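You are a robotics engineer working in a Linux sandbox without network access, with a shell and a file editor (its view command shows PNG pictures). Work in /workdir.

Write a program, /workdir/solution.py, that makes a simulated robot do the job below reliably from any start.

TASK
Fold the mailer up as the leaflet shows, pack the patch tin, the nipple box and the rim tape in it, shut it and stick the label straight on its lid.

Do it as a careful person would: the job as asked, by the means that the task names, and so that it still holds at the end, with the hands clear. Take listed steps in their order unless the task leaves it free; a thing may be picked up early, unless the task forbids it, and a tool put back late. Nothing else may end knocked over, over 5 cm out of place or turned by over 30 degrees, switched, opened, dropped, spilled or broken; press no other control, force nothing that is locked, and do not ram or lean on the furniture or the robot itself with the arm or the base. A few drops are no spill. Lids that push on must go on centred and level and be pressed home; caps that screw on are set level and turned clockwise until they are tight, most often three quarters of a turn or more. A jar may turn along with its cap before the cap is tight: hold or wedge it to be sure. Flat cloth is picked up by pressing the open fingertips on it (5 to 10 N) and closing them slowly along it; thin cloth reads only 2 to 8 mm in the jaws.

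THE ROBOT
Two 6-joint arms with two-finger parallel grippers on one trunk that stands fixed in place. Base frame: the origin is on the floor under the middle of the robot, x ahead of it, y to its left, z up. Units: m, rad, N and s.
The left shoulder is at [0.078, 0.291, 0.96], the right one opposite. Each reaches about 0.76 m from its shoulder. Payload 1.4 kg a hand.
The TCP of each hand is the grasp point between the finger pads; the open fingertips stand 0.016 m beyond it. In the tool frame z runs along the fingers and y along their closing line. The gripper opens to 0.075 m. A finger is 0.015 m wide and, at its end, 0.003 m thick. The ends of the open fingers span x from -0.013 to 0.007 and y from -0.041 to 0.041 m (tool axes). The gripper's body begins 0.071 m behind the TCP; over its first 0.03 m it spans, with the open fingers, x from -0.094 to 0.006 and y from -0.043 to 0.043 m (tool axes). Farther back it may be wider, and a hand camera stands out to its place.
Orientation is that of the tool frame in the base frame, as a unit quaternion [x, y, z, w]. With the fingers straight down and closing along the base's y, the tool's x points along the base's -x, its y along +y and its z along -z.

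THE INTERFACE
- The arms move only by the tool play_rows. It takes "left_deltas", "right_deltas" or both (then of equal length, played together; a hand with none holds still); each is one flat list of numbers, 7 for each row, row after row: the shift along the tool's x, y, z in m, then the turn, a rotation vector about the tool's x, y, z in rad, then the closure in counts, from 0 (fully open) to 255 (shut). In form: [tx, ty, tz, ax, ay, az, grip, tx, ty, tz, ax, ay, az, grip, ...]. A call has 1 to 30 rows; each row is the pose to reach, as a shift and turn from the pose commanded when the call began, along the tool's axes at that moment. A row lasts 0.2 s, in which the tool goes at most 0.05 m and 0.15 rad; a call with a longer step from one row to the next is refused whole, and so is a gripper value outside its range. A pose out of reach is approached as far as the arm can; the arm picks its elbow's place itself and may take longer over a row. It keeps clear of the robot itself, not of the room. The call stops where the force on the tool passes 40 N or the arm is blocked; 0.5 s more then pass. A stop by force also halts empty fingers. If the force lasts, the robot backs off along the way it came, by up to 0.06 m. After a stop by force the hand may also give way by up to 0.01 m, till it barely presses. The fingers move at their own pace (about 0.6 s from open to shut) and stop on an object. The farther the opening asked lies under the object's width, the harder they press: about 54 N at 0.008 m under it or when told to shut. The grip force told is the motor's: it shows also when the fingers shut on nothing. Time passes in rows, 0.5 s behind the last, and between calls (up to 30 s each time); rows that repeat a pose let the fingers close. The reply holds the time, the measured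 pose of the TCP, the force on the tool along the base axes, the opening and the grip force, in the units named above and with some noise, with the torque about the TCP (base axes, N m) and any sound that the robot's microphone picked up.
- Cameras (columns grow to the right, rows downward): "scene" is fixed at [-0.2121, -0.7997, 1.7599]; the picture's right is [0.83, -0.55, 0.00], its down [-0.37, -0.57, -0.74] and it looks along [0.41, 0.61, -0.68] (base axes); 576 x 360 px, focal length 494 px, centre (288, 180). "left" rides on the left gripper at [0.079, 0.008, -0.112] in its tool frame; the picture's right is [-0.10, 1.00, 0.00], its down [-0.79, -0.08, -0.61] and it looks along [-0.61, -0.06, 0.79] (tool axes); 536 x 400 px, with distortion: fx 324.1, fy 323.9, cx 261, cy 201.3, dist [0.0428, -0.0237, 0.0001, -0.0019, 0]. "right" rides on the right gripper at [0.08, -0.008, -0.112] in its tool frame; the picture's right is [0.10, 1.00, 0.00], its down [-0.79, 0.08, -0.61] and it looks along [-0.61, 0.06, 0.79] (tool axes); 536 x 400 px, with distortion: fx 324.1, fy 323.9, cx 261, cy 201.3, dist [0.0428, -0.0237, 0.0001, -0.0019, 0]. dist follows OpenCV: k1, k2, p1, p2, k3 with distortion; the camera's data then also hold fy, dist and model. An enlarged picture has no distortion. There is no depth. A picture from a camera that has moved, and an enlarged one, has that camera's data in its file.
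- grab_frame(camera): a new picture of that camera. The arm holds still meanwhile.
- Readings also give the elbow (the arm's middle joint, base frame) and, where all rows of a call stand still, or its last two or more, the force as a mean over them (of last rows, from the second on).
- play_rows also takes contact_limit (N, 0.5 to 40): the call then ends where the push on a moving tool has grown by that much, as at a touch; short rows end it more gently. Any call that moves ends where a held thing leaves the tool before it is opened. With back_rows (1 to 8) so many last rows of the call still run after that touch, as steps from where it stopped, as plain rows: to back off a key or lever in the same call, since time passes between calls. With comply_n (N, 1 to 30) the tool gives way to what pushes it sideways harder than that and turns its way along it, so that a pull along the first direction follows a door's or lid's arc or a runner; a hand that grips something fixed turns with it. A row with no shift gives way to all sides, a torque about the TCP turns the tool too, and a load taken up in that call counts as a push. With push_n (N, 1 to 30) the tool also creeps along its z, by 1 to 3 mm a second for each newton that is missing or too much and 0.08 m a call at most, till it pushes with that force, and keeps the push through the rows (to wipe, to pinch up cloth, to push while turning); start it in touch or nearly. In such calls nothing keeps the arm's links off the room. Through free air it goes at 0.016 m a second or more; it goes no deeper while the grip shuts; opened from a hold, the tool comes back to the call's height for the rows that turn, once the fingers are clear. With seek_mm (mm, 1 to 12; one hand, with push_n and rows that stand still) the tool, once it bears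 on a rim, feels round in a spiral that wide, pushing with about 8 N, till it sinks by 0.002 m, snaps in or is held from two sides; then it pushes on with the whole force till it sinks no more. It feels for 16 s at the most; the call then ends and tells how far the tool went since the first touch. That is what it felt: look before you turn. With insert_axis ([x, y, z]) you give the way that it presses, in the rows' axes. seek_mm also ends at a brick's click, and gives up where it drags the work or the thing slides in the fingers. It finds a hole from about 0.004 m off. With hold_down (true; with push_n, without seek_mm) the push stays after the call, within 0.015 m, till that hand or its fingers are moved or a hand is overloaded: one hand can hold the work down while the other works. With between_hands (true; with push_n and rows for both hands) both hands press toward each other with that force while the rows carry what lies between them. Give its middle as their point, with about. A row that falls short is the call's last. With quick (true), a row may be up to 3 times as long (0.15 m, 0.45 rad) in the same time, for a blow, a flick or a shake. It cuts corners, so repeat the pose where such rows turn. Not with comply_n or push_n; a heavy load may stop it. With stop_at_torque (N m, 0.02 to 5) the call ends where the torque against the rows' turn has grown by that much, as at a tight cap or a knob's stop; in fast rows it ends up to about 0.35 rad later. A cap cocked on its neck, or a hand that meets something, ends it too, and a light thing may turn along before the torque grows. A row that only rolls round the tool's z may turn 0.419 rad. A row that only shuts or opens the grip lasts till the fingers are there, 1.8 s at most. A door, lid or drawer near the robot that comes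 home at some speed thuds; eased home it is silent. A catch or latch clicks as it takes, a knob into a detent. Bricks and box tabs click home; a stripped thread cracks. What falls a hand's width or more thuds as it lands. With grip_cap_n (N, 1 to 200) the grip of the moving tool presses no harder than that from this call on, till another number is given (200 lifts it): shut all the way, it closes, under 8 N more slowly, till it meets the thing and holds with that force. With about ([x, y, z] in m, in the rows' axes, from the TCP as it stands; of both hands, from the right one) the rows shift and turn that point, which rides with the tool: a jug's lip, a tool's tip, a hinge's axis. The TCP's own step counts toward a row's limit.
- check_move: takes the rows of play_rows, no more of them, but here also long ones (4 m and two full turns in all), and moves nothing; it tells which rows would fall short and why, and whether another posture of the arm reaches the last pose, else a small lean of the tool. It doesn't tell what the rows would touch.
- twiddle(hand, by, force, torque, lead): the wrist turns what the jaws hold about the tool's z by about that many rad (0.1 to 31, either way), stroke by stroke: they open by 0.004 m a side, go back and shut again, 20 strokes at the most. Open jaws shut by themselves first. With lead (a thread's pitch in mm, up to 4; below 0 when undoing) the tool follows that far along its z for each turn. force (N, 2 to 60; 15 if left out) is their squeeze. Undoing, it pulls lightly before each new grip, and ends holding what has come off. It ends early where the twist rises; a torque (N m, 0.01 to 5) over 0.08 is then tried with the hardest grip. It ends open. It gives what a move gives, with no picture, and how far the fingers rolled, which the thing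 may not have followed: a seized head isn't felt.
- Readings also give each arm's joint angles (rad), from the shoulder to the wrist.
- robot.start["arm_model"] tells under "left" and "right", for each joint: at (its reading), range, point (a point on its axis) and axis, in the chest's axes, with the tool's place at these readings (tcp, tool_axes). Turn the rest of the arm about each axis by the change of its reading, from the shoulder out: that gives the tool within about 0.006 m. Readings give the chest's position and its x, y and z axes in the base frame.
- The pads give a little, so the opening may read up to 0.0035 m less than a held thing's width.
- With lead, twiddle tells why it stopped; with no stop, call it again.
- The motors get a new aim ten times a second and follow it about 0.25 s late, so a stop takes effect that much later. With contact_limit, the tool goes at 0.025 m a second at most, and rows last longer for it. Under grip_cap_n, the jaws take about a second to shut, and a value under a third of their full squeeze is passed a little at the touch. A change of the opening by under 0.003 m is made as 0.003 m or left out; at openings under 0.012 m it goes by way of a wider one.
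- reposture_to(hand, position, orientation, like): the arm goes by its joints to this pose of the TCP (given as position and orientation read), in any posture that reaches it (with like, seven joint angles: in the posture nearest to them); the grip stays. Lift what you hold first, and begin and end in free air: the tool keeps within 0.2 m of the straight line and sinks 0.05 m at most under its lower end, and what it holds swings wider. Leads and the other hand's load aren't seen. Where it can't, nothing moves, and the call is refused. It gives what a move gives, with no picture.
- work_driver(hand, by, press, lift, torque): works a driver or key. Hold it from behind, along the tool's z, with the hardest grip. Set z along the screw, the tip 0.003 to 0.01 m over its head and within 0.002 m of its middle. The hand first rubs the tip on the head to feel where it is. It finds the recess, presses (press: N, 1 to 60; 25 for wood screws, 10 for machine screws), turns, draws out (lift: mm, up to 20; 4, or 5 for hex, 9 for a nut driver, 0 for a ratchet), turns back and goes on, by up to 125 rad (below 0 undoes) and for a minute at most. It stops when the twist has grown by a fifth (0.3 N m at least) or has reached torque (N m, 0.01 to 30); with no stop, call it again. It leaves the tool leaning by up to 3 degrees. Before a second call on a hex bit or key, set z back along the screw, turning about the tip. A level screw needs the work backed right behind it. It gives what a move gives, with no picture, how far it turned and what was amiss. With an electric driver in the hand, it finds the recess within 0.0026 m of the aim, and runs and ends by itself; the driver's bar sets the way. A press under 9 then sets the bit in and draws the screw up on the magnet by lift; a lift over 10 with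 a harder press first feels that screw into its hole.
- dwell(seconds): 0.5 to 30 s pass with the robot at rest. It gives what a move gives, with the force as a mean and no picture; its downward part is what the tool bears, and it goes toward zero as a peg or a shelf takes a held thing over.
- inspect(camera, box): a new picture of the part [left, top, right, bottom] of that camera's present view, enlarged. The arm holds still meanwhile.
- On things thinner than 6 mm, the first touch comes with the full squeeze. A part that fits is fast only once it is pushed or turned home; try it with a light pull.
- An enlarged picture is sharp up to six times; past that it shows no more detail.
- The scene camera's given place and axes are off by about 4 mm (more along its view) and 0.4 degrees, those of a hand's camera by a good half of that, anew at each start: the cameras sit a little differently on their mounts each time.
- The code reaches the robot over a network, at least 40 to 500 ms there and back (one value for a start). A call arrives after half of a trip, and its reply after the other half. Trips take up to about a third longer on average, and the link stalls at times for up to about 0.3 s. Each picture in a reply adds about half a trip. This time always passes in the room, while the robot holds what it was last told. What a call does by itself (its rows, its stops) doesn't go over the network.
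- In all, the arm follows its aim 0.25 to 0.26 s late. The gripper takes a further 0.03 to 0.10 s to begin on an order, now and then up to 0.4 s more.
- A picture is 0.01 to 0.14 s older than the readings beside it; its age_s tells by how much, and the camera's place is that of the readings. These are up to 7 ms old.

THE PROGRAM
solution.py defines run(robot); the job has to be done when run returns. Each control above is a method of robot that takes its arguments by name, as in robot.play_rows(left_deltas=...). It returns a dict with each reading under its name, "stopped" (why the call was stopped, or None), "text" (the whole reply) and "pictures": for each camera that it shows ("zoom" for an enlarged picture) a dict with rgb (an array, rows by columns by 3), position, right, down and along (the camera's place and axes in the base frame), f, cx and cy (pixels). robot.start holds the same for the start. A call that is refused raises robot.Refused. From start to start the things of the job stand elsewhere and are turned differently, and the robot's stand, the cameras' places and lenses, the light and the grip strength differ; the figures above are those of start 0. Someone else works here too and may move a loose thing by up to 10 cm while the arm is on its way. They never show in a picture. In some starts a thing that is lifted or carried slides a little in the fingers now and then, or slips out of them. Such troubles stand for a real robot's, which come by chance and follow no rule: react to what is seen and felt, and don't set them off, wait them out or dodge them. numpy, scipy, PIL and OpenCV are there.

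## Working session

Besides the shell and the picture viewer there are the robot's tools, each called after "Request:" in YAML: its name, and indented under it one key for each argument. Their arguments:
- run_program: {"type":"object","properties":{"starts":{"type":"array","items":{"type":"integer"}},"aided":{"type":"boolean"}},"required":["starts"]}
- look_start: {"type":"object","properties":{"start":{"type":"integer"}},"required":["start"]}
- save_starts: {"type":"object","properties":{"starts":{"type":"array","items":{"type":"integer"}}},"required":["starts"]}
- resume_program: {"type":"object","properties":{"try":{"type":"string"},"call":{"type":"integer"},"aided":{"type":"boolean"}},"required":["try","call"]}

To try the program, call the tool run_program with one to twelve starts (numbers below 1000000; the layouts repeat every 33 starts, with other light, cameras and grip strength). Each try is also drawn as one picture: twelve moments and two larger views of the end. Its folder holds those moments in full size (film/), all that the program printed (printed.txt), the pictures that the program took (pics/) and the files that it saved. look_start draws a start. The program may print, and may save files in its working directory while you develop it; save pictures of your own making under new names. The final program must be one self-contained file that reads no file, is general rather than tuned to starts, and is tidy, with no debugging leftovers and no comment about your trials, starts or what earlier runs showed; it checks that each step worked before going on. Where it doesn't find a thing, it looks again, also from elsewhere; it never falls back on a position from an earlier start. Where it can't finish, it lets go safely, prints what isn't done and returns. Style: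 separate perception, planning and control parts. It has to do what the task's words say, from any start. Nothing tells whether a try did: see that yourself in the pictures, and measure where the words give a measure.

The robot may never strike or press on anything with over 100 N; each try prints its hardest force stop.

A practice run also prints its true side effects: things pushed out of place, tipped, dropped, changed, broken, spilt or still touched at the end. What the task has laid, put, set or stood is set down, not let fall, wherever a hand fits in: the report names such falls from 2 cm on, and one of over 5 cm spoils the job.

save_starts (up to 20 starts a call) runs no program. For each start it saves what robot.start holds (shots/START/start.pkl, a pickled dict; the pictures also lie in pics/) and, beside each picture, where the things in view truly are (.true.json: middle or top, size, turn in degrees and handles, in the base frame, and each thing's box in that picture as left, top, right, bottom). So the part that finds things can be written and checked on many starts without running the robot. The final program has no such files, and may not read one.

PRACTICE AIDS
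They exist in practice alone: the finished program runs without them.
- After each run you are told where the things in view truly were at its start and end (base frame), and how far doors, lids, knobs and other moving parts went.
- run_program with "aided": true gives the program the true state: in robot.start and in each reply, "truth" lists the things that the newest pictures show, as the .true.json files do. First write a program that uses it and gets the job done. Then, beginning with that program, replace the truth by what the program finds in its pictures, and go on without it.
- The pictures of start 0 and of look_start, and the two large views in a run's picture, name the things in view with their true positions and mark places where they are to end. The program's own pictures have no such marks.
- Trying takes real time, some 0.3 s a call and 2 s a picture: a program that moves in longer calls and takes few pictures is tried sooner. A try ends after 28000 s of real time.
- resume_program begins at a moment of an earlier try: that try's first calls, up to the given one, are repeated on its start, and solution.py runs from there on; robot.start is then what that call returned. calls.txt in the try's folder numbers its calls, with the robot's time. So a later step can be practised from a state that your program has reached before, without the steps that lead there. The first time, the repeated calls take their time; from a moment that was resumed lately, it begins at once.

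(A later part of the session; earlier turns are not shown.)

View /workdir/v/a.png

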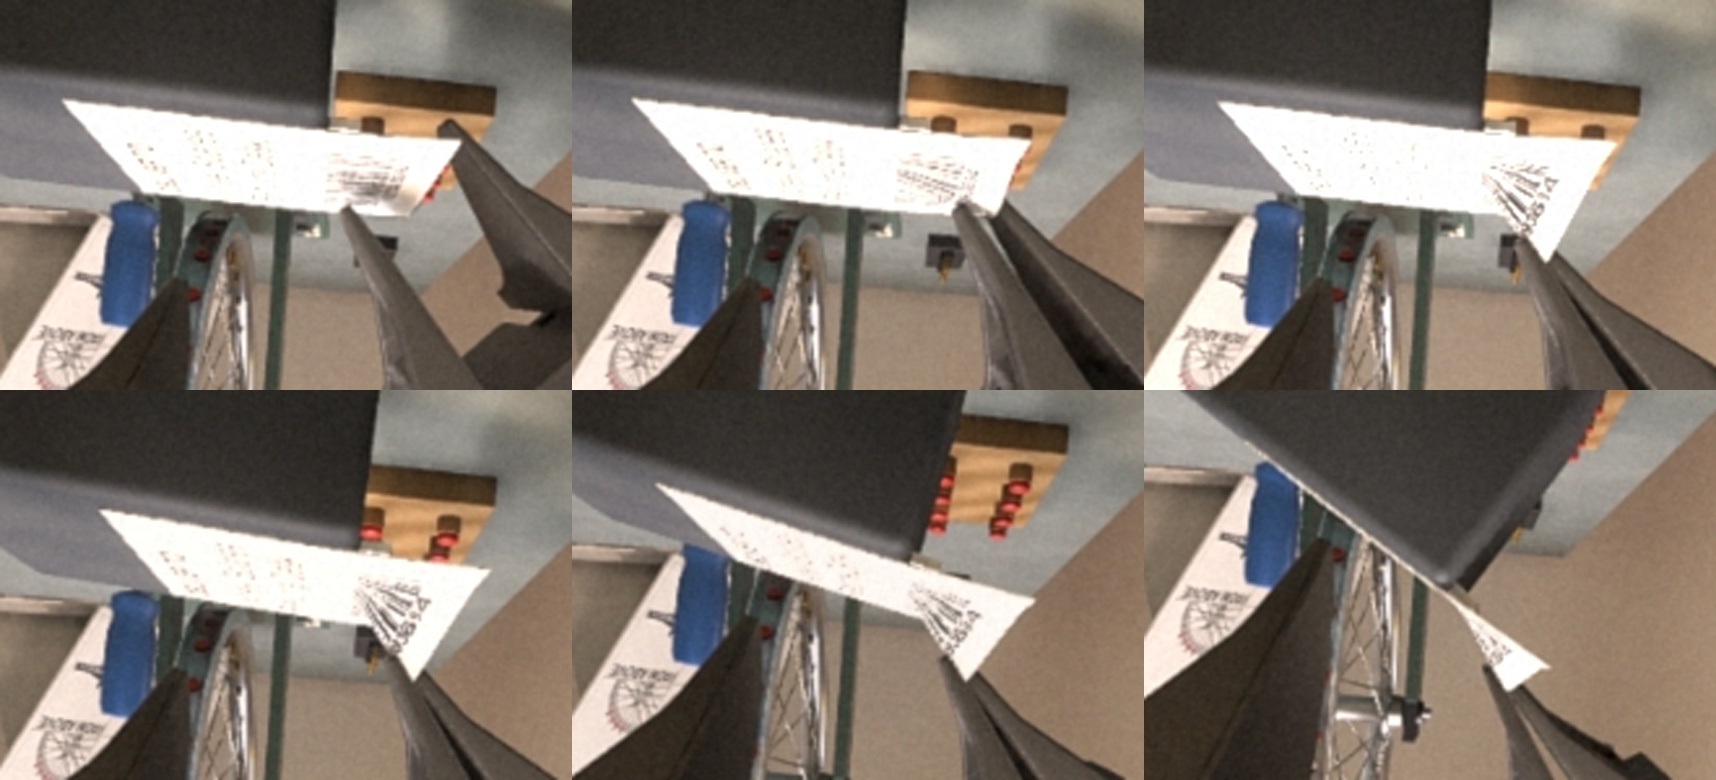

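View /workdir/v/b.png

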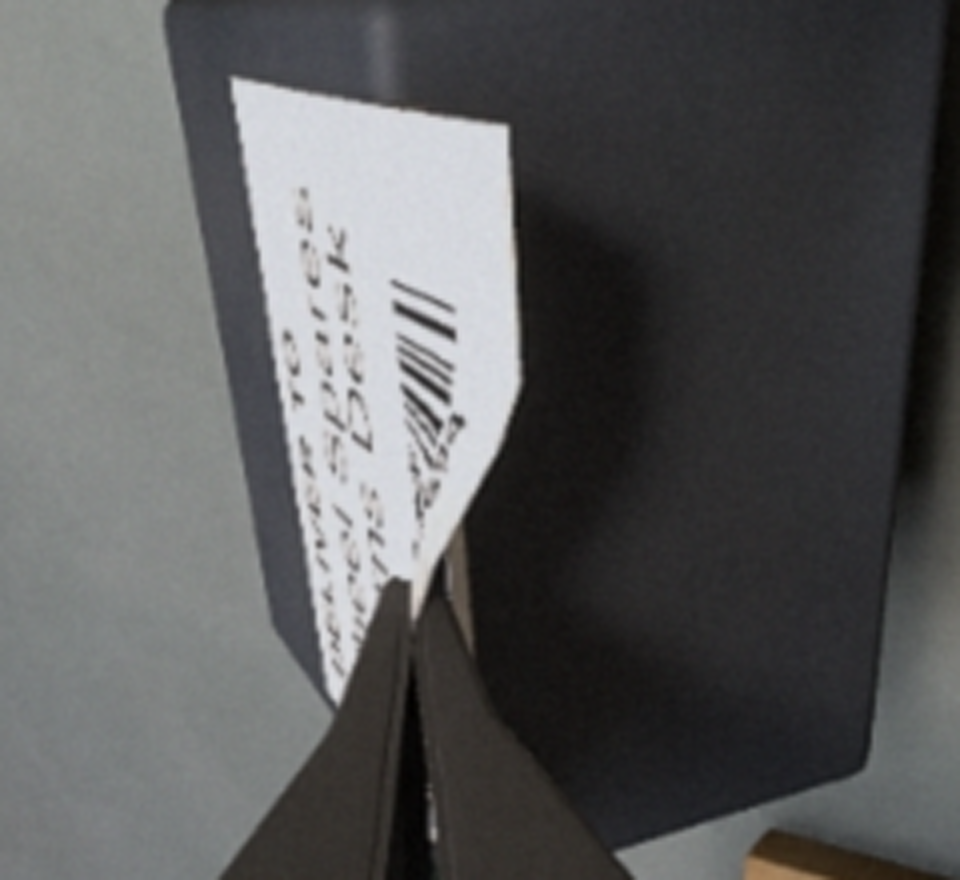

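```bash
cd /workdir && cat p/a_geo.py p/e_rig.py p/j_job.py dev.py
```

```text
"""Folds a mailer, packs three spares in it, shuts it and labels it.

Parts: geometry, models (arm, mailer, free space), control, perception, planning, and the job itself.
Lengths are in metres; fold angles are in degrees, all other angles in radians.
"""
import contextlib
import itertools
from functools import partial

import cv2
import numpy as np
from scipy.spatial import cKDTree
from scipy.spatial.transform import Rotation

MM = 0.001
EX, EY, EZ = np.eye(3)


class Trouble(Exception):
    """A step did not work out."""


# ---------------------------------------------------------------- geometry (all of it takes arrays of things)

def vec(*parts):
    return np.stack(np.broadcast_arrays(*parts), -1).astype(float)


def dot(a, b):
    return np.sum(a * b, -1)


def norm(a):
    return np.linalg.norm(a, axis=-1)


def unit(a):
    return np.asarray(a, float) / (norm(a)[..., None] + 1e-12)


def sind(degrees):
    return np.sin(np.radians(degrees))


def cosd(degrees):
    return np.cos(np.radians(degrees))


def rot(turn):
    turn = np.asarray(turn, float)
    return Rotation.from_rotvec(turn.reshape(-1, 3)).as_matrix().reshape(turn.shape[:-1] + (3, 3))


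def rotvec(R):
    return Rotation.from_matrix(R.reshape(-1, 3, 3)).as_rotvec().reshape(R.shape[:-2] + (3,))


def pose(position=(0, 0, 0), R=np.eye(3)):
    position = np.asarray(position, float)
    T = np.zeros(np.broadcast_shapes(position.shape[:-1], R.shape[:-2]) + (4, 4))
    T[..., :3, :3], T[..., :3, 3], T[..., 3, 3] = R, position, 1
    return T


def shift(x=0.0, y=0.0, z=0.0):
    return pose(vec(x, y, z))


def turn(axis, degrees):
    return pose(R=rot(np.radians(degrees)[..., None] * axis))


def inv(T):
    R = np.swapaxes(T[..., :3, :3], -1, -2)
    return pose(-(R @ T[..., :3, 3:])[..., 0], R)


def place(T, point):
    """One point for each pose."""
    return (T[..., :3, :3] @ np.asarray(point, float)[..., None])[..., 0] + T[..., :3, 3]


def apply(T, points):
    """A list of points for each pose."""
    return points @ np.swapaxes(T[..., :3, :3], -1, -2) + T[..., None, :3, 3]


def twist(x):
    return pose(x[..., :3], rot(x[..., 3:]))


def untwist(T):
    return np.concatenate([T[..., :3, 3], rotvec(T[..., :3, :3])], -1)


def axes(z, toward):
    """The orientation with this z whose x leans toward the given direction."""
    z = unit(z)
    x = unit(toward - z * dot(np.asarray(toward, float), z)[..., None])
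    z = np.broadcast_to(z, x.shape)
    return np.stack([x, np.cross(z, x), z], -1)


def heading(T):
    return np.degrees(np.arctan2(T[..., 1, 0], T[..., 0, 0]))


def wrap(degrees, period=360):
    return (degrees + period / 2) % period - period / 2


def gap(A, B):
    """Distance and angle between poses."""
    x = untwist(inv(A) @ B)
    return norm(x[..., :3]), norm(x[..., 3:])


def blend(A, B, share):
    return A @ twist(np.asarray(share, float)[..., None] * untwist(inv(A) @ B))


def grid(*ranges):
    """All combinations of the values, as one array for each range."""
    return np.array(list(itertools.product(*ranges)), float).reshape(-1, len(ranges)).T


def rim_points(polygon, step):
    """Points along a closed polygon's sides, and each side's direction."""
    points, ways = [], []
    for a, b in zip(polygon, np.roll(polygon, -1, 0)):
        count = max(1, round(norm(b - a) / step))
        points += [a + (b - a) * (i + 0.5) / count for i in range(count)]
        ways += [unit(b - a)] * count
    return np.array(points), np.array(ways)


def inside(polygon, points):
    """Which of the plane points lie within the polygon."""
    result = np.zeros(points.shape[:-1], bool)
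    x, y = points[..., 0], points[..., 1]
    for (ax, ay), (bx, by) in zip(polygon, np.roll(polygon, -1, 0)):
        if ay != by:
            result ^= ((ay > y) != (by > y)) & (x < ax + (y - ay) * (bx - ax) / (by - ay))
    return result


def block_points(T, size, step=0.015):
    """Points on the top and sides of a block that stands on the origin of T."""
    points = grid(*[np.linspace(-s / 2, s / 2, max(2, round(s / step) + 1)) for s in size]).T
    outer = (np.abs(points[:, :2]) > np.array(size[:2]) / 2 - 1e-6).any(1) | (points[:, 2] > size[2] / 2 - 1e-6)
    return apply(T, points[outer] + [0, 0, size[2] / 2])


def settle(misses, x, soft, rounds=3):
    """Least squares that heeds misses beyond `soft` less and less; gives the solution and its misses."""
    for _ in range(rounds):
        miss = misses(x)
        J, step = np.stack([(misses(x + 1e-6 * e) - miss) / 1e-6 for e in np.eye(len(x))], 1), 0 * x
        weight = np.ones(len(miss))
        for _ in range(15):
            step = -np.linalg.solve((J.T * weight) @ J, J.T @ (weight * miss))
            weight = 1 / (1 + ((miss + J @ step) / soft) ** 2)
        x = x + step
    return x, misses(x)


# ---------------------------------------------------------------- control

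ROW = 0.2


class Stopped(Trouble):
    """A move ended early, against something."""


class Rig:
    """Moves both arms along paths of true hand poses."""

    def __init__(self, robot):
        self.robot = robot
        self.left, self.right = self.arms = [Arm(side, robot.start) for side in ("left", "right")]
        self.sounds = []

    def other(self, arm):
        return self.right if arm is self.left else self.left

    def take(self, reply):
        for arm in self.arms:
            arm.read(reply)
        self.sounds += [sound for line in reply["text"].splitlines() if line.startswith("heard:") for sound in line[6:].split(",")]
        return reply["stopped"] or ("out of reach" if "short by" in reply["text"] else None)

    @staticmethod
    def paced(arm, stations, speed, spin):
        """Rows of motor angles from the first station through the others, at an even pace."""
        q = np.vstack(stations)
        q = np.vstack([np.linspace(a, b, 1 + int(np.abs(b - a).max() / 0.04), endpoint=False) for a, b in zip(q, q[1:])] + [q[-1]])
        T = arm.linkage.forward(q)[0]
        distance, angle = gap(T[:-1], T[1:])
        cost = np.maximum.reduce([distance / speed, angle / spin, np.abs(np.diff(q, axis=0)).max(1) / 0.9, 0 * angle + 1e-6])
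        clock = np.r_[0, np.cumsum(cost)]
        ticks = np.linspace(0, clock[-1], 1 + int(np.ceil(clock[-1] / ROW)))[1:]
        return np.stack([np.interp(ticks, clock, joint) for joint in q.T], 1)

    def play(self, tracks, openings=None, **options):
        """Plays rows of motor angles for one arm or both; tells whether that ended at a touch that was looked for."""
        count = max(len(track) for track in tracks.values())
        for first in range(0, count, 30):
            rows, index = {}, np.arange(first, min(count, first + 30))
            for arm, track in tracks.items():
                q = np.asarray(track)[np.minimum(index, len(track) - 1)]
                opening = np.atleast_1d((openings or {}).get(arm, arm.opening))
                opening = np.clip(opening[np.minimum(index, len(opening) - 1)], 0, OPEN)
                steps = untwist(inv(arm.linkage.forward(arm.aim_q)[0]) @ arm.linkage.forward(q)[0])
                rows[arm.side + "_deltas"] = np.c_[steps, 255 * (1 - opening / OPEN)].ravel().tolist()
                arm.aim_q, arm.opening = q[-1], float(opening[-1])
                arm.trail += list(q)
            stopped = self.take(self.robot.play_rows(**rows, **options))
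            if stopped:
                for arm in tracks:
                    arm.aim_q = arm.q
                    del arm.trail[len(arm.trail) - len(index) + np.abs(np.array(arm.trail[-len(index):]) - arm.q).max(1).argmin():]
                if "contact_limit" in options:
                    return True
                raise Stopped(stopped)
        return False

    def rows(self, arm, stations, speed=0.08, spin=0.6):
        """Rows that take the hand along straight lines through the poses."""
        T = np.concatenate([arm.aim[None], np.reshape(stations, (-1, 4, 4))])
        distance, angle = gap(T[:-1], T[1:])
        counts = 1 + np.maximum(distance / 0.015, angle / 0.08).astype(int)
        q = arm.solve(np.concatenate([blend(a, b, np.arange(1, n + 1) / n) for a, b, n in zip(T, T[1:], counts)]))
        if arm.linkage.room(q[-1]) < -0.1 or arm.linkage.room(q).min() < -0.15:
            raise Trouble(f"the {arm.side} hand cannot reach {np.round(T[-1, :3, 3], 3)}")
        return self.paced(arm, [arm.aim_q, q], speed, spin)

    def move(self, arm, *stations, speed=0.08, spin=0.6, opening=None, **options):
        rows = self.rows(arm, np.concatenate([np.reshape(T, (-1, 4, 4)) for T in stations]), speed, spin)
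        return self.play({arm: rows}, None if opening is None else {arm: opening}, **options)

    def trim(self, arm, T, within=0.001):
        """Makes up for what the soft joints leave between the hand and the pose; gives that allowance."""
        for _ in range(3):
            miss = arm.solve(T) - arm.q
            if norm(place(arm.at, TIP) - place(T, TIP)) < within and gap(arm.at, T)[1] < 0.02:
                break
            self.play({arm: [arm.aim_q + 0.8 * miss]})
        return arm.aim @ inv(T)

    def swing(self, arm, legs, opening=None):
        """Goes by the joints along a route's legs, fast only on the middle one; the fingers move on that one too."""
        rows, openings, arm.trail = [arm.aim_q], [], [arm.aim_q]
        for leg, speed, width in zip(legs, (0.06, 0.2, 0.05), (None, opening, opening)):
            if np.abs(np.array(leg) - rows[-1]).max() > 1e-6 or leg is legs[1]:
                rows += list(self.paced(arm, [rows[-1], *leg], speed, 0.68))
                openings += [arm.opening if width is None else width] * (len(rows) - 1 - len(openings))
        self.play({arm: rows[1:]}, {arm: openings})

    def retreat(self, arm, length=0.06):
        """Goes back by so much along the way that the hand came."""
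        if arm.trail:
            way = np.array(arm.trail[::-1])
            far = np.flatnonzero(gap(arm.true(way), arm.at)[0] > length)
            self.play({arm: self.paced(arm, [arm.aim_q, way[:far[0] + 1 if len(far) else None]], 0.06, 0.5)})

    def grip(self, arm, opening, **options):
        return self.play({arm: [arm.aim_q]}, {arm: opening}, **options)

    def wait(self, seconds):
        self.take(self.robot.dwell(seconds=seconds))


# ---------------------------------------------------------------- the job

TABLE = 0.73


class Bench:
    """What is known of the bench, and the moves and looks that all steps share."""

    def __init__(self, robot):
        self.rig = Rig(robot)
        self.eyes = Eyes(self.rig)
        self.space = Space(TABLE)
        self.planner = Planner(self.space, self.rig.arms)
        self.mailer = self.holder = None

    def others(self, arm):
        other = self.rig.other(arm)
        return arm_points(other, other.aim_q, other.opening)

    def obstacles(self):
        return np.vstack([self.space.fixed()] + ([self.mailer.points()] if self.mailer else []))

    def go(self, arm, T, opening=None):
        """Takes a hand through free air to a pose."""
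        legs = self.space.route(arm, arm.solve(T), max(arm.opening, opening or 0), self.obstacles(), self.others(arm))
        self.rig.swing(arm, legs, opening)

    def rest(self, arm):
        """Takes a hand out of the way; once the mailer is known, to where the hand sees it."""
        eye = self.eyes.wide.T[:3, 3]
        T = watch_pose(self.space, arm, eye, self.mailer) if self.mailer else rest_pose(arm, eye, self.middle())
        distance, angle = gap(arm.aim, T)
        if distance > 0.03 or angle > 0.1:
            self.go(arm, T)

    def look(self, *worked):
        """Measures the mailer anew; `worked` are the creases that were bent since the last look."""
        for arm in sorted(self.rig.arms, key=lambda arm: arm.aim[2, 3]):
            self.rest(arm)
        self.views = [self.eyes.scene(self.mailer.points(), 0.03)] + [self.eyes.hand(arm) for arm in self.rig.arms]
        self.track = Track(self.mailer, self.views, worked)
        self.mailer = self.track.mailer

    def middle(self):
        """Points all over the part of the table that both hands reach."""
        return grid(np.linspace(0.22, 0.72, 9), np.linspace(-0.3, 0.35, 11), [self.space.table]).T

    def survey(self):
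        """Finds the blank and, from how the cameras see it, the errors of both arms and of the scene camera."""
        rig, eyes = self.rig, self.eyes
        for arm in sorted(rig.arms, key=lambda arm: -arm.sign * arm.aim[1, 3]):
            self.rest(arm)
        blank = Mailer(find_blank(eyes.scene(self.middle(), 0.04), self.space.table)[0][1])
        wide = eyes.scene(blank.points(), 0.04)
        blank = Fit(blank, [wide], doubts(0.03, 4), (25, 16, 10, 6, 4, 3, 2, 2)).mailer
        sightings, tips, fingertips = {arm: [] for arm in rig.arms}, {arm: [] for arm in rig.arms}, {}
        for arm in rig.arms:
            for T in survey_poses(self.space, arm, blank.T, self.others(arm), 7):
                self.go(arm, T, OPEN)
                view = eyes.hand(arm)
                seen = sight_blank(view, blank, len(sightings[arm]) < 3)
                tips[arm].append(sight_fingertips(view, arm.mount))
                fingertips[arm] = np.ma.median(np.ma.masked_invalid(tips[arm]), 0).filled(np.nan)
                if seen:
                    sightings[arm].append((view, *seen))
                    blank.T, self.misfit = adjust(rig.arms, sightings, fingertips, blank.T)
            self.rest(arm)
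        self.debug = sightings, tips
        fit = Fit(blank, [wide], doubts(), (20, 14, 9, 6, 4, 3, 2, 2))
        eyes.scene_error = wide.T @ twist(fit.cameras[0]) @ inv(wide.T) @ eyes.scene_error
        eyes.scene_doubt = np.r_[[0.0003] * 3, [0.0003] * 3]
        self.mailer, self.space.front = blank, blank.points()[:, 0].min()


import pickle, time
np.set_printoptions(precision=1, suppress=True, linewidth=200)
exec(open('/workdir/truth.py').read())
class Spy:
    def __init__(self, robot):
        self._r = robot; self.start = robot.start; self.Refused = robot.Refused; self.n = 0; self.truth = {}; self.last = []; self.t = 0
        self._note(robot.start)
    def _note(self, r):
        if r.get("pictures") and r.get("truth") is not None:
            self.last = r["truth"]
            for t in self.last: self.truth[t["name"]] = t
        self.t = r.get("time", self.t)
    def __getattr__(self, name):
        def call(**kw):
            r = getattr(self._r, name)(**kw); self.n += 1; self._note(r)
            if r.get("stopped") and name != "check_move": print(f"  [{self.n}] stopped:", r["stopped"])
            if name in ("play_rows", "reposture_to", "dwell"):
                for l in r["text"].split("\n"):
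                    if not l.startswith(("left_", "right_", "time:", "chest ", "left joints allow", "right joints allow", "stopped", "stops so far")): print(f"  [{self.n}] TEXT", l[:300])
            return r
        return call
def freeze(o, seen=None):
    seen = {} if seen is None else seen
    if id(o) in seen: return ("@", id(o))
    if isinstance(o, Spy) or type(o).__name__ == "Dummy": return ("robot",)
    if type(o).__name__ in globals() and hasattr(o, "__dict__") and not isinstance(o, type):
        seen[id(o)] = o
        return ("obj", id(o), type(o).__name__, freeze(o.__dict__, seen))
    if isinstance(o, dict): return ("dict", [(freeze(k, seen), freeze(v, seen)) for k, v in o.items()])
    if isinstance(o, (list, tuple)): return (type(o).__name__, [freeze(v, seen) for v in o])
    return ("val", o)
def thaw(f, robot, seen=None):
    seen = {} if seen is None else seen
    k = f[0]
    if k == "@": return seen[f[1]]
    if k == "robot": return robot
    if k == "val": return f[1]
    if k == "obj":
        cls = globals()["Job" if f[2] in ("Bench",) and "Job" in globals() else f[2]]
        o = seen[f[1]] = cls.__new__(cls); o.__dict__.update(thaw(f[3], robot, seen)); return o
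    if k == "dict": return {thaw(a, robot, seen): thaw(b, robot, seen) for a, b in f[1]}
    return (list if k == "list" else tuple)(thaw(v, robot, seen) for v in f[1])
def save(b, name):
    pickle.dump((b.rig.robot.n, freeze(b)), open(name + ".pkl", "wb")); print("SAVED", name, "after call", b.rig.robot.n, "t=%.0f" % b.rig.robot.t)
def restore(robot, path):
    n, f = pickle.load(open(path if path[0] == "/" else "/workdir/runs/" + path, "rb")); robot.n = n
    return thaw(f, robot)
NSHOT = [0]
def shot(b, label, at=None, w=0.2, arm=None):
    """Picture for me; returns the true mailer."""
    NSHOT[0] += 1
    at = place(b.mailer.T, np.array([0, 0, 0.04]) if at is None else np.array(at) * MM)
    v = b.eyes.hand(arm) if arm else b.eyes.scene(at[None], w * 0.62)
    cv2.imwrite(f"s{NSHOT[0]:02d}_{label}.png", v.rgb[:, :, ::-1])
    t = true_mailer(b.rig.robot.last, b.mailer)
    listed = {crease_of(x["name"]) for x in b.rig.robot.last if "now" in x}
    print(f"  [{b.rig.robot.n}] {label}: true", " ".join(f"{tag(c)}={t[c]:.0f}" for c in CREASES if c in listed and abs(t[c]) > 2), show(t, 999))
    return t
def state(b, arm, label="", point=TIP):
    Mi = inv(b.mailer.T); tip = lambda T: place(Mi @ T, point) * 1e3
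    print(f"  [{b.rig.robot.n}] {label} {arm.side[0]} tip", tip(arm.at), "aim-at", tip(arm.aim) - tip(arm.at), "F", Mi[:3, :3] @ arm.force, "w %.1f sq %.0f" % (arm.width * 1e3, arm.squeeze))
def pack_view(v):
    d = dict(v.__dict__); d.pop("tan"); d["rgb"] = cv2.imencode(".png", v.rgb)[1]; d["hidden"] = cv2.imencode(".png", v.hidden)[1]; return d
def unpack_view(d):
    v = View.__new__(View); v.__dict__.update(d); v.rgb = cv2.imdecode(d["rgb"], 1); v.hidden = cv2.imdecode(d["hidden"], 0)
    v.tan = cv2.GaussianBlur(v.rgb[..., 0].astype(np.float32) - v.rgb[..., 2], (0, 0), 0.7); return v
class Job(Folder):
    def look(self, *worked):
        spy, guess = self.rig.robot, self.mailer; spy.truth = {}
        super().look(*worked); NSHOT[0] += 1
        cv2.imwrite(f"s{NSHOT[0]:02d}_look.png", self.views[0].rgb[:, :, ::-1])
        true = {crease_of(x["name"]): x["now"] for x in spy.truth.values() if "now" in x and x["name"].startswith("mailer")}
        pickle.dump(([pack_view(v) for v in self.views], guess.__dict__, self.mailer.__dict__, true, worked), open(f"s{NSHOT[0]:02d}_look.look", "wb"))
        wrong = {c: v for c, v in true.items() if abs(v - self.mailer[c]) > 4}
        print(f"[{spy.n}] t={spy.t:.0f} s{NSHOT[0]}:", show(self.mailer, 3), "%.2f" % self.track.share(PANELS), "WRONG " + " ".join(f"{tag(c)}={v:.0f}" for c, v in wrong.items()) if wrong else "")
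        if AID: self.mailer = self.mailer.bent({**{c: guess[c] for c in CREASES if c not in worked or abs(guess[c] - self.mailer[c]) > 15}, **true})
        self.views = self.track = None
AID = True; VERBOSE = False
def begin(robot):
    b = Job(Spy(robot)); b.survey(); b.debug = None
    tr = b.rig.robot.start["truth"]; P = [t for t in tr if t["name"] == "mailer"][0]["centre"]
    b.start_no = min(range(33), key=lambda n: norm(np.subtract([t for t in layout(n) if t["name"] == "mailer"][0]["centre"], P)))
    b.space.things = true_points(layout(b.start_no)); print("layout", b.start_no, "misfit %.2f" % b.misfit)
    return b
def auto(robot, name):
    """The newest saved state of this name for the start that the robot is in."""
    import glob
    robot = Spy(robot); eye = np.array(robot.start["pictures"]["zoom"]["position"])
    for p in sorted(glob.glob(f"/workdir/runs/*/{name}.pkl"), reverse=True):
        b = restore(robot, p)
        if norm(b.eyes.wide.T[:3, 3] - eye) < 1e-3:
            b.start_no = int(p.split("start")[1].split("/")[0]); print("from", p)
            b.planner, b.holder = Planner(b.space, b.rig.arms), None
            for a in b.rig.arms: a.trail = []; a.load = None
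            b.rig.sounds = []
            if not hasattr(b.space, "front"): b.space.front = getattr(b, "front", None) or b.mailer.points()[:, 0].min()
            return b
def layout(n):
    import json
    out = {}
    for c in ("scene", "left", "right"):
        d = json.load(open(f"/workdir/shots/{n % 33}/pics/000_{c}.true.json"))
        for t in (d if isinstance(d, list) else d["things"]): out[t["name"]] = t
    return list(out.values())
def keep(b, name):
    b.eyes.scene(b.mailer.points()); save(b, name)
def desc(s): return '%s %s %s room %.0f' % (s.arm.side, tag(s.panel), [round(v, 3) if abs(v) < 1 else round(v) for v in s.x.tolist()], s.room * 1e3)
def tell(what, s): print(what, desc(s), show(s.shapes[s.stages.index("back") if "back" in s.stages else -1]) if what in ("shove", "lead") else "")
import builtins, traceback
def print(*a, **k):
    with open("log.txt", "a") as f: builtins.print(*a, **k, file=f)
def guarded(f):
    def run(robot):
        t0 = time.time()
        try: f(robot)
        except Exception as e: print(traceback.format_exc()[-900:]); builtins.print("FAILED", repr(e))
        builtins.print("real %.0f s, cpu %.0f s" % (time.time() - t0, time.process_time()))
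    return run

def items(b):
    for n in ("rim tape", "nipple box", "patch tin"):
        t = b.rig.robot.truth.get(n)
        if t: print("   ", n, place(inv(b.mailer.T), t["centre"]) * 1e3, "yaw %.0f" % wrap(t["yaw"] - heading(b.mailer.T), 180), "tilt", t["tilt"])
BOX = {"front": 89, "back": 90, **{(k, s): v for s in SIDES for k, v in (("front ear", 90), ("back ear", 90), ("outer", 90), ("top", 80), ("inner", 100))}}
```

```bash
cd /workdir && cat p/k_fold.py p/l_steps.py p/h_plan.py p/g_eyes.py
```

```text
class Hands(Bench):
    """The ways to move and bend the card."""

    def planned(self, plan, wish=(0.34, 0.03, -90)):
        """What the plan gives for the mailer where it lies, or else after it was moved to a better place."""
        for _ in range(4):
            stroke = plan(self.planner, self.mailer)
            if stroke:
                return stroke
            self.relocate(plan, np.array(wish))
        raise Trouble("the hands find no room for the work")

    def relocate(self, plan, wish):
        """Slides the mailer to a place near the wished one where the plan has room to spare."""
        mailer, planner, slide = self.mailer, self.planner, Slide(self.mailer, self.space)
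        how, work = (planner.carry, partial(self.lead, linger=0)) if mailer["front"] > 60 else (planner.shove, self.shove)
        model = plan(Planner(Space(self.space.table), planner.arms), mailer.bent({}, slide.poses(wish)))
        places = slide.places(wish, np.vstack([np.zeros((0, 3))] + [stroke.swept() for stroke in (model, model and model.hold) if stroke]))
        for need, count in ((0.009, 25), (0.006, 60), (0.004, 120)):
            planner.need = need
            stroke = first(plan(planner, mailer.bent({}, slide.poses(goal))) and how(mailer, slide.way(goal)) for goal in places[:count])
            planner.need = 0.004
            if stroke:
                return work(stroke)
        raise Trouble("there is no place on the table where the hands reach the work")

    def shove(self, stroke):
        """Presses on the flat card and drags it along."""
        rig, arm, down = self.rig, stroke.arm, stroke["down"]
        tell("shove", stroke)
        drag = 6 * unit(np.gradient(place(down, TIP), axis=0) * [1, 1, 0]) * np.linspace(0.5, 1, len(down))[:, None]
        self.reach(stroke)
        rig.move(arm, down[0], arm.pushing(down[0], -8 * EZ), speed=0.04)
        rig.move(arm, arm.pushing(down, drag - 8 * EZ), speed=0.06, spin=0.3)
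        self.mailer = stroke.shapes[-1]
        rig.move(arm, arm.at, shift(z=0.05) @ down[-1])
        self.look()

    def reach(self, stroke):
        """Takes the hand to where the stroke begins; an idle hand that is in its way goes to rest first."""
        arm, T = stroke.arm, stroke.poses
        if self.holder is None and self.space.arm_margin(arm, arm.solve(T), T, max(stroke.openings), self.others(arm)).min() < 0.03:
            self.rest(self.rig.other(arm))
        self.go(arm, T[0], stroke.openings[0])

    @contextlib.contextmanager
    def held(self, hold, force=12):
        """One hand presses the mailer on the table while the other works."""
        rig, arm, T = self.rig, hold.arm, hold["down"][0]
        tell("hold", hold)
        self.reach(hold)
        rig.move(arm, T, arm.pushing(T, -force * EZ), speed=0.04)
        self.holder = arm
        try:
            yield
        finally:
            self.holder = None
            rig.move(arm, T, hold["in"])

    def pinch(self, stroke):
        """Raises a lying panel: it is squeezed between its edge and its crease, and the hand rolls over."""
        rig, arm, roll, span = self.rig, stroke.arm, stroke["roll"], stroke.opening("in")
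        tell("pinch", stroke)
        pivot = min(span / 2 * EY, -span / 2 * EY, key=lambda side: place(roll[-1], side)[2])
        pressed = arm.pushing(roll, -11 * EZ, TIP + pivot * np.r_[0.5, np.ones(len(roll) - 1)][:, None])
        self.reach(stroke)
        rig.move(arm, shift(z=0.004) @ stroke["down"][0], speed=0.05)
        rig.trim(arm, shift(z=0.004) @ stroke["down"][0])
        rig.move(arm, arm.pushing(stroke["down"], -4 * EZ), pressed[0], speed=0.03)
        rig.grip(arm, 0, grip_cap_n=8)
        rig.move(arm, pressed[1:], spin=0.4)
        state(self, arm, "rolled")
        rig.wait(2)
        rig.move(arm, roll[-1])
        rig.grip(arm, span)
        rig.move(arm, shift(z=0.04) @ arm.aim)
        self.mailer = self.mailer.bent({stroke.panel: sprung(stroke.shapes[-1][stroke.panel])})
        self.look(stroke.panel)

    def sweep(self, stroke, force=5, linger=6):
        """Pushes a panel over with the shut fingers while the other hand holds the mailer."""
        rig, arm, there = self.rig, stroke.arm, stroke["there"]
        tell("sweep", stroke)
        push = np.array([shape.frame(stroke.panel)[:3, 1] for shape in stroke.shapes_in("there")])
        with self.held(stroke.hold):
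            self.reach(stroke)
            rig.trim(arm, stroke["in"][0], 0.002)
            rig.move(arm, stroke["under"], there[0], speed=0.04)
            rig.move(arm, arm.pushing(there, push * force * np.linspace(0.2, 1, len(there))[:, None]), speed=0.06)
            state(self, arm, "swept"); shot(self, "swept")
            rig.wait(linger)
            rig.move(arm, stroke["back"])
            rig.move(arm, arm.aim @ shift(z=-0.03))
        self.mailer = self.mailer.bent({stroke.panel: sprung(stroke.shapes_in("there")[-1][stroke.panel])})
        self.look(stroke.panel)

    def lead(self, stroke, linger=6):
        """Takes a panel by its faces, leads it along the stroke and lets it go."""
        rig, arm = self.rig, stroke.arm
        tell("lead", stroke)
        with self.gripped(stroke.hold) if stroke.hold else contextlib.nullcontext():
            self.reach(stroke)
            rig.trim(arm, stroke["in"][0], 0.002)
            rig.move(arm, stroke["over"], speed=0.04)
            rig.move(arm, stroke["there"][0], opening=0, grip_cap_n=30, speed=0.03)
            rig.move(arm, stroke["there"], speed=0.07, spin=0.5)
            rig.trim(arm, stroke["there"][-1], 0.003)
            state(self, arm, "led"); shot(self, "led")
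            if linger:
                rig.wait(linger)
                rig.move(arm, stroke["back"], speed=0.1)
            rig.grip(arm, stroke.opening("open"))
            rig.move(arm, stroke["out"])
        self.mailer = stroke.shapes[-1]
        self.look(*lineage(stroke.panel))

    @contextlib.contextmanager
    def gripped(self, hold):
        """One hand holds the mailer by a wall while the other works."""
        rig, arm = self.rig, hold.arm
        tell("grip", hold)
        self.reach(hold)
        rig.trim(arm, hold["in"][0], 0.002)
        rig.move(arm, hold["over"], speed=0.04)
        rig.trim(arm, hold["over"][0])
        rig.grip(arm, 0, grip_cap_n=30)
        rig.move(arm, hold["there"][0], speed=0.03, spin=0.3)
        self.holder = arm
        try:
            yield
        finally:
            self.holder = None
            rig.move(arm, hold["there"][-1])
            rig.grip(arm, hold.opening("out"))
            rig.move(arm, hold["out"])

    def follow(self, stroke, *stages, exact=False):
        """Goes through stages in which the jaws' opening changes from station to station."""
        rig, arm, allowance = self.rig, stroke.arm, np.eye(4)
        for name, T, opening in zip(stroke.stages, stroke.poses, stroke.openings):
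            if name in stages:
                rows = rig.rows(arm, allowance @ T, 0.06)
                rig.play({arm: rows}, {arm: np.linspace(arm.opening, opening, len(rows) + 1)[1:]}, grip_cap_n=25)
                if exact:
                    allowance = rig.trim(arm, T, 0.002)
                if VERBOSE: state(self, arm, name); shot(self, name, (0, 0, 90), 0.26)

    def roll(self, stroke):
        """Raises a side wall, rolls its top and inner wall over the ears and works the tabs into their slots."""
        rig, arm, hold, side = self.rig, stroke.arm, stroke.hold, stroke.panel[1]
        tell("roll", stroke)
        (upright, raised, _), home = hold["there"], stroke["home"][0]
        foot = pose(place(home, TIP), self.mailer.T[:3, :3])
        with self.gripped(hold):
            if stroke.shapes[0].T[2, 3] > self.mailer.T[2, 3] + MM:
                rig.move(hold.arm, raised, speed=0.03, spin=0.2)
            self.reach(stroke)
            rig.trim(arm, stroke["in"][0], 0.002)
            if "under" in stroke.stages:
                rig.move(arm, stroke["under"], stroke["lift"], speed=0.04)
            rig.move(hold.arm, hold.arm.pushing(upright, -5 * EZ), speed=0.03, spin=0.2)
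            self.follow(stroke, "over")
            state(self, arm); shot(self, "before")
            rig.sounds = []
            rig.move(arm, home, speed=0.02, opening=0, grip_cap_n=50)
            for lean in (-6, 6, -9, 8, -11):
                state(self, arm, "lean"); shot(self, "lean")
                if len(rig.sounds) < 2:
                    rig.move(arm, foot @ turn(EY, side * lean) @ inv(foot) @ home, spin=0.2)
                else: break
            rig.move(arm, home, spin=0.2)
            rig.grip(arm, stroke.opening("out"))
            rig.move(arm, stroke["out"])
        self.mailer = stroke.shapes[-1] if rig.sounds else self.mailer.bent(rolled(side, 62, 96))
        self.look(*lineage(stroke.panel))

    def crimp(self, stroke):
        """Folds a wing far over, onto the lid, so that it springs back to square."""
        rig, arm = self.rig, stroke.arm
        tell("crimp", stroke)
        with self.gripped(stroke.hold):
            self.reach(stroke)
            rig.trim(arm, stroke["in"][0], 0.002)
            self.follow(stroke, "over")
            rig.wait(3)
            rig.grip(arm, stroke.opening("out"))
            rig.move(arm, stroke["out"], speed=0.06)
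        self.mailer = stroke.shapes[-1]
        self.look(stroke.panel)

    def tuck(self, stroke):
        """Brings the lid down with its flap behind the front wall."""
        rig, arm = self.rig, stroke.arm
        tell("tuck", stroke)
        self.reach(stroke)
        rig.trim(arm, stroke["in"][0], 0.002)
        self.follow(stroke, "over", "pinch", "shut", exact=True)
        for force in (4, 8, 14):
            rig.move(arm, arm.pushing(stroke["shut"][-1], -force * EZ), speed=0.02)
            state(self, arm, "press"); shot(self, "press", (0, 0, 90), 0.26)
        rig.wait(3)
        rig.move(arm, stroke["shut"][-1], stroke["out"])
        self.mailer = stroke.shapes[-1]
        self.look("lid", "flap")

    def transfer(self, stroke, spare):
        """Takes a spare up and sets it down."""
        rig, arm, pick, down = self.rig, stroke.arm, stroke["pick"][0], stroke["set"][0]
        tell("transfer", stroke)
        self.reach(stroke)
        rig.trim(arm, stroke["in"][0], 0.002)
        rig.move(arm, shift(z=0.004) @ pick, speed=0.04)
        rig.trim(arm, pick)
        rig.grip(arm, 0, grip_cap_n=14)
        state(self, arm, "picked"); shot(self, "picked", arm=arm)
        load = apply(inv(pick), spare.points())
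        del self.space.things[spare.name]
        rig.move(arm, stroke["lift"])
        arm.load = load
        self.go(arm, stroke["above"][0])
        arm.load = None
        rig.move(arm, stroke["down"][0])
        offset = rig.trim(arm, stroke["down"][0])
        state(self, arm, "above"); shot(self, "above", arm=arm)
        rig.move(arm, offset @ stroke["down"][1:], speed=0.05)
        offset = rig.trim(arm, shift(z=0.004) @ down)
        rig.move(arm, offset @ shift(z=-0.001) @ down, speed=0.02)
        state(self, arm, "set"); shot(self, "set")
        rig.grip(arm, arm.width + 0.009)
        rig.move(arm, offset @ stroke["out"], speed=0.06)


class Folder(Hands):
    """Folds the mailer up, step by step as the leaflet shows."""

    def until(self, what, done, work, tries=3):
        for _ in range(tries):
            if done():
                return
            work()
        if not done():
            raise Trouble(what)

    def raise_front(self):
        wish = (0.38, 0.02, -90)
        self.until("the front wall does not come off the table", lambda: self.mailer["front"] > 13,
                   lambda: self.pinch(self.planned(Planner.front_start, wish)))
        self.until("the front wall does not stay up", lambda: self.mailer["front"] > 70,
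                   lambda: self.sweep(self.planned(Planner.front_sweep, wish)))

    def raise_back(self):
        wish = (0.33, 0.03, -90)

        def ear():
            return max(BACK_EARS, key=lambda name: self.mailer[name])

        self.until("no back ear comes off the table", lambda: self.mailer[ear()] > 13 or self.mailer["back"] > 20,
                   lambda: self.pinch(self.planned(Planner.back_start, wish)))
        self.until("the back wall does not rise", lambda: self.mailer["back"] > 36,
                   lambda: self.lead(self.planned(partial(Planner.back_lift, ear=ear()), wish)), 4)
        self.until("the back wall does not stay up", lambda: self.mailer["back"] > 70,
                   lambda: self.lead(self.planned(partial(Planner.back_fold, ear=ear()), wish)))

    def turn_ears_in(self):
        for ear in BACK_EARS + FRONT_EARS:
            self.until("an ear does not stay in", lambda: self.mailer[ear] > 62,
                       lambda: self.sweep(self.planned(partial(Planner.ear_sweep, ear=ear), (0.37, 0.02, -90)), 1, 2))

    def roll_sides(self):
        for side in SIDES:
            self.until("a side wall does not click home", lambda: self.mailer["inner", side] > 80,
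                       lambda: self.roll(self.planned(partial(Planner.roll, side=side), (0.38, 0.02 * side, -90))))

# ---------------------------------------------------------------- planning

def leaning(lean, toward, roll):
    """Tool orientations whose wrist leans from the vertical toward a heading, with the camera's side toward another."""
    up = vec(sind(lean) * cosd(toward), sind(lean) * sind(toward), cosd(lean))
    tilt = rot(unit(np.cross(EZ, up)) * np.radians(lean)[..., None])
    return tilt @ axes(-EZ, vec(cosd(roll), sind(roll), 0))


def hiding(arm, T, eye, points):
    """The share of the points that the arm hides from the eye, for each of its poses."""
    starts, ends = arm.linkage.bones(arm.solve(T))
    spine = np.concatenate([np.linspace(starts, ends, 5, axis=2).reshape(len(T), -1, 3), apply(T, grid((-0.05, 0.03), [0], (-0.1, -0.04)).T)], 1)
    return (norm(np.cross(spine[:, :, None] - eye, unit(points - eye))) < 0.055).any(1).mean(1)


def rest_pose(arm, eye, points):
    """A pose high up on the arm's own side in which it hides the least of these points from the eye."""
    x, y, lean = grid((0.2, 0.26, 0.32), (0.2, 0.3, 0.4, 0.5), (0, 30))
    z, home = 0.99 + lean * 0.002, np.degrees(np.arctan2(arm.linkage.foot[1] - y * arm.sign, arm.linkage.foot[0] - x))
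    T = pose(vec(x, y * arm.sign, z), leaning(lean, home, home))
    return T[np.argmin(hiding(arm, T, eye, points) + 9 * (arm.linkage.room(arm.solve(T)) < 0.08) + 0.2 * norm(vec(x - 0.24, y - 0.36, z - 0.99)))]


def watch_pose(space, arm, eye, mailer):
    """A pose at the mailer's side from which the hand sees it, out of the way of the other hand and of the eye."""
    x, y, z, lean, roll = grid((-0.15, -0.1, -0.05, 0), (0.19, 0.23, 0.27), (0.17, 0.21, 0.25), (0, 12, 24, 36), (-20, 0, 20))
    away, middle = np.degrees(np.arctan2(arm.sign * y, x - 0.01)), place(mailer.T, [0, 0.01, 0.05])
    T = pose(mailer.T[:3, 3] + vec(x, arm.sign * y, z), leaning(lean, away, away + roll))
    points, sight = mailer.points()[::4], place(inv(T), middle) - arm.mount[:3, 3]
    tight = np.maximum(0.025 - space.margin(arm, T, OPEN, np.vstack([space.fixed(), points])), 0)
    cost = 3 * hiding(arm, T, eye, points[::4]) + 3 * norm(unit(sight) - unit([-0.43, 0, 0.9])) + norm(sight) + np.abs(x + 0.07)
    return T[np.argmin(cost + 100 * tight + 10 * (0.13 - arm.sign * T[:, 1, 3]).clip(0))]


def viewpoints(arm, target, distances):
    """Hand poses from which its camera looks down at the target."""
    lean, toward, roll, distance = grid((10, 25, 40, 55), np.arange(0, 360, 30), np.arange(0, 360, 30), distances)
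    R = leaning(lean, toward, roll)
    sight = R @ unit([-0.5, 0, 0.87])
    return pose(target - sight * distance[:, None] - R @ arm.mount[:3, 3], R)[sight[:, 2] < -0.72]


def survey_poses(space, arm, blank, other, count):
    """Poses as unlike as may be from which a hand sees the flat blank, in the order of a short tour."""
    T = viewpoints(arm, place(blank, [0, 0.03, 0]), (0.27, 0.33))
    hand = apply(T, np.vstack(hand_parts(OPEN)))
    T = T[(hand[..., 2].min(1) > space.table + 0.11) & (hand[..., 0].max(1) < 0.64)]
    T = T[space.margin(arm, T, OPEN, space.fixed(), other=other) > 0.025]
    q = arm.solve(T)
    apart = norm((q[:, None] - q[None]) * [1, 1, 1, 1.2, 1.5, 0.6])
    chosen = [int(norm(q - arm.aim_q).argmin())]
    while len(chosen) < count:
        chosen.append(int(apart[chosen].min(0).argmax()))
    tours = [[chosen[0], *order] for order in itertools.permutations(chosen[1:])]
    return T[min(tours, key=lambda tour: np.abs(np.diff(q[tour + chosen[:1]], axis=0)).max(1).sum())]

class Eyes:
    """Takes pictures and gives each its camera's true pose and a mask of the arms."""

    def __init__(self, rig):
        self.rig = rig
        self.wide = View(rig.robot.start["pictures"]["scene"])
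        self.scene_error = np.eye(4)
        self.scene_doubt = np.r_[0.004, 0.004, 0.008, [0.007] * 3]
        for arm in rig.arms:
            view = View(rig.robot.start["pictures"].get(arm.side) or self.grab(arm.side))
            arm.mount = inv(arm.linkage.forward(arm.q)[0]) @ view.T

    def grab(self, camera):
        return self.rig.robot.grab_frame(camera=camera)["pictures"][camera]

    def zoom(self, camera, pixels, size):
        """An enlarged picture of the part around these pixels."""
        low, high = pixels.min(0), pixels.max(0)
        half = size * np.clip(((high - low) / size).max() / 2, 0.085, 0.5)
        middle = np.clip((low + high) / 2, half, size - half)
        box = [int(round(value)) for value in (*(middle - half), *(middle + half))]
        return self.rig.robot.inspect(camera=camera, box=box)["pictures"]["zoom"]

    def scene(self, points=None, spare=0.02):
        """The scene camera's picture, enlarged round the points if there are any."""
        if points is None:
            view = View(self.grab("scene"))
        else:
            around = (points[:, None] + spare * np.vstack([np.eye(3), -np.eye(3)])).reshape(-1, 3)
            view = View(self.zoom("scene", self.wide.project(around, self.scene_error @ self.wide.T), self.wide.size))
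        view.T, view.doubt = self.scene_error @ view.T, self.scene_doubt
        for arm in self.rig.arms:
            view.hide(arm_parts(arm, arm.q, arm.width), 0.008)
        return view

    def hand(self, arm):
        view, other = View(self.grab(arm.side)), self.rig.other(arm)
        view.q = arm.linkage.inverse(view.T @ inv(arm.mount))
        view.T = arm.camera(view.q)
        view.hide([apply(arm.true(view.q), part) for part in hand_parts(arm.width)[:5]])
        view.hide(arm_parts(other, other.q, other.width), 0.008)
        return view
```

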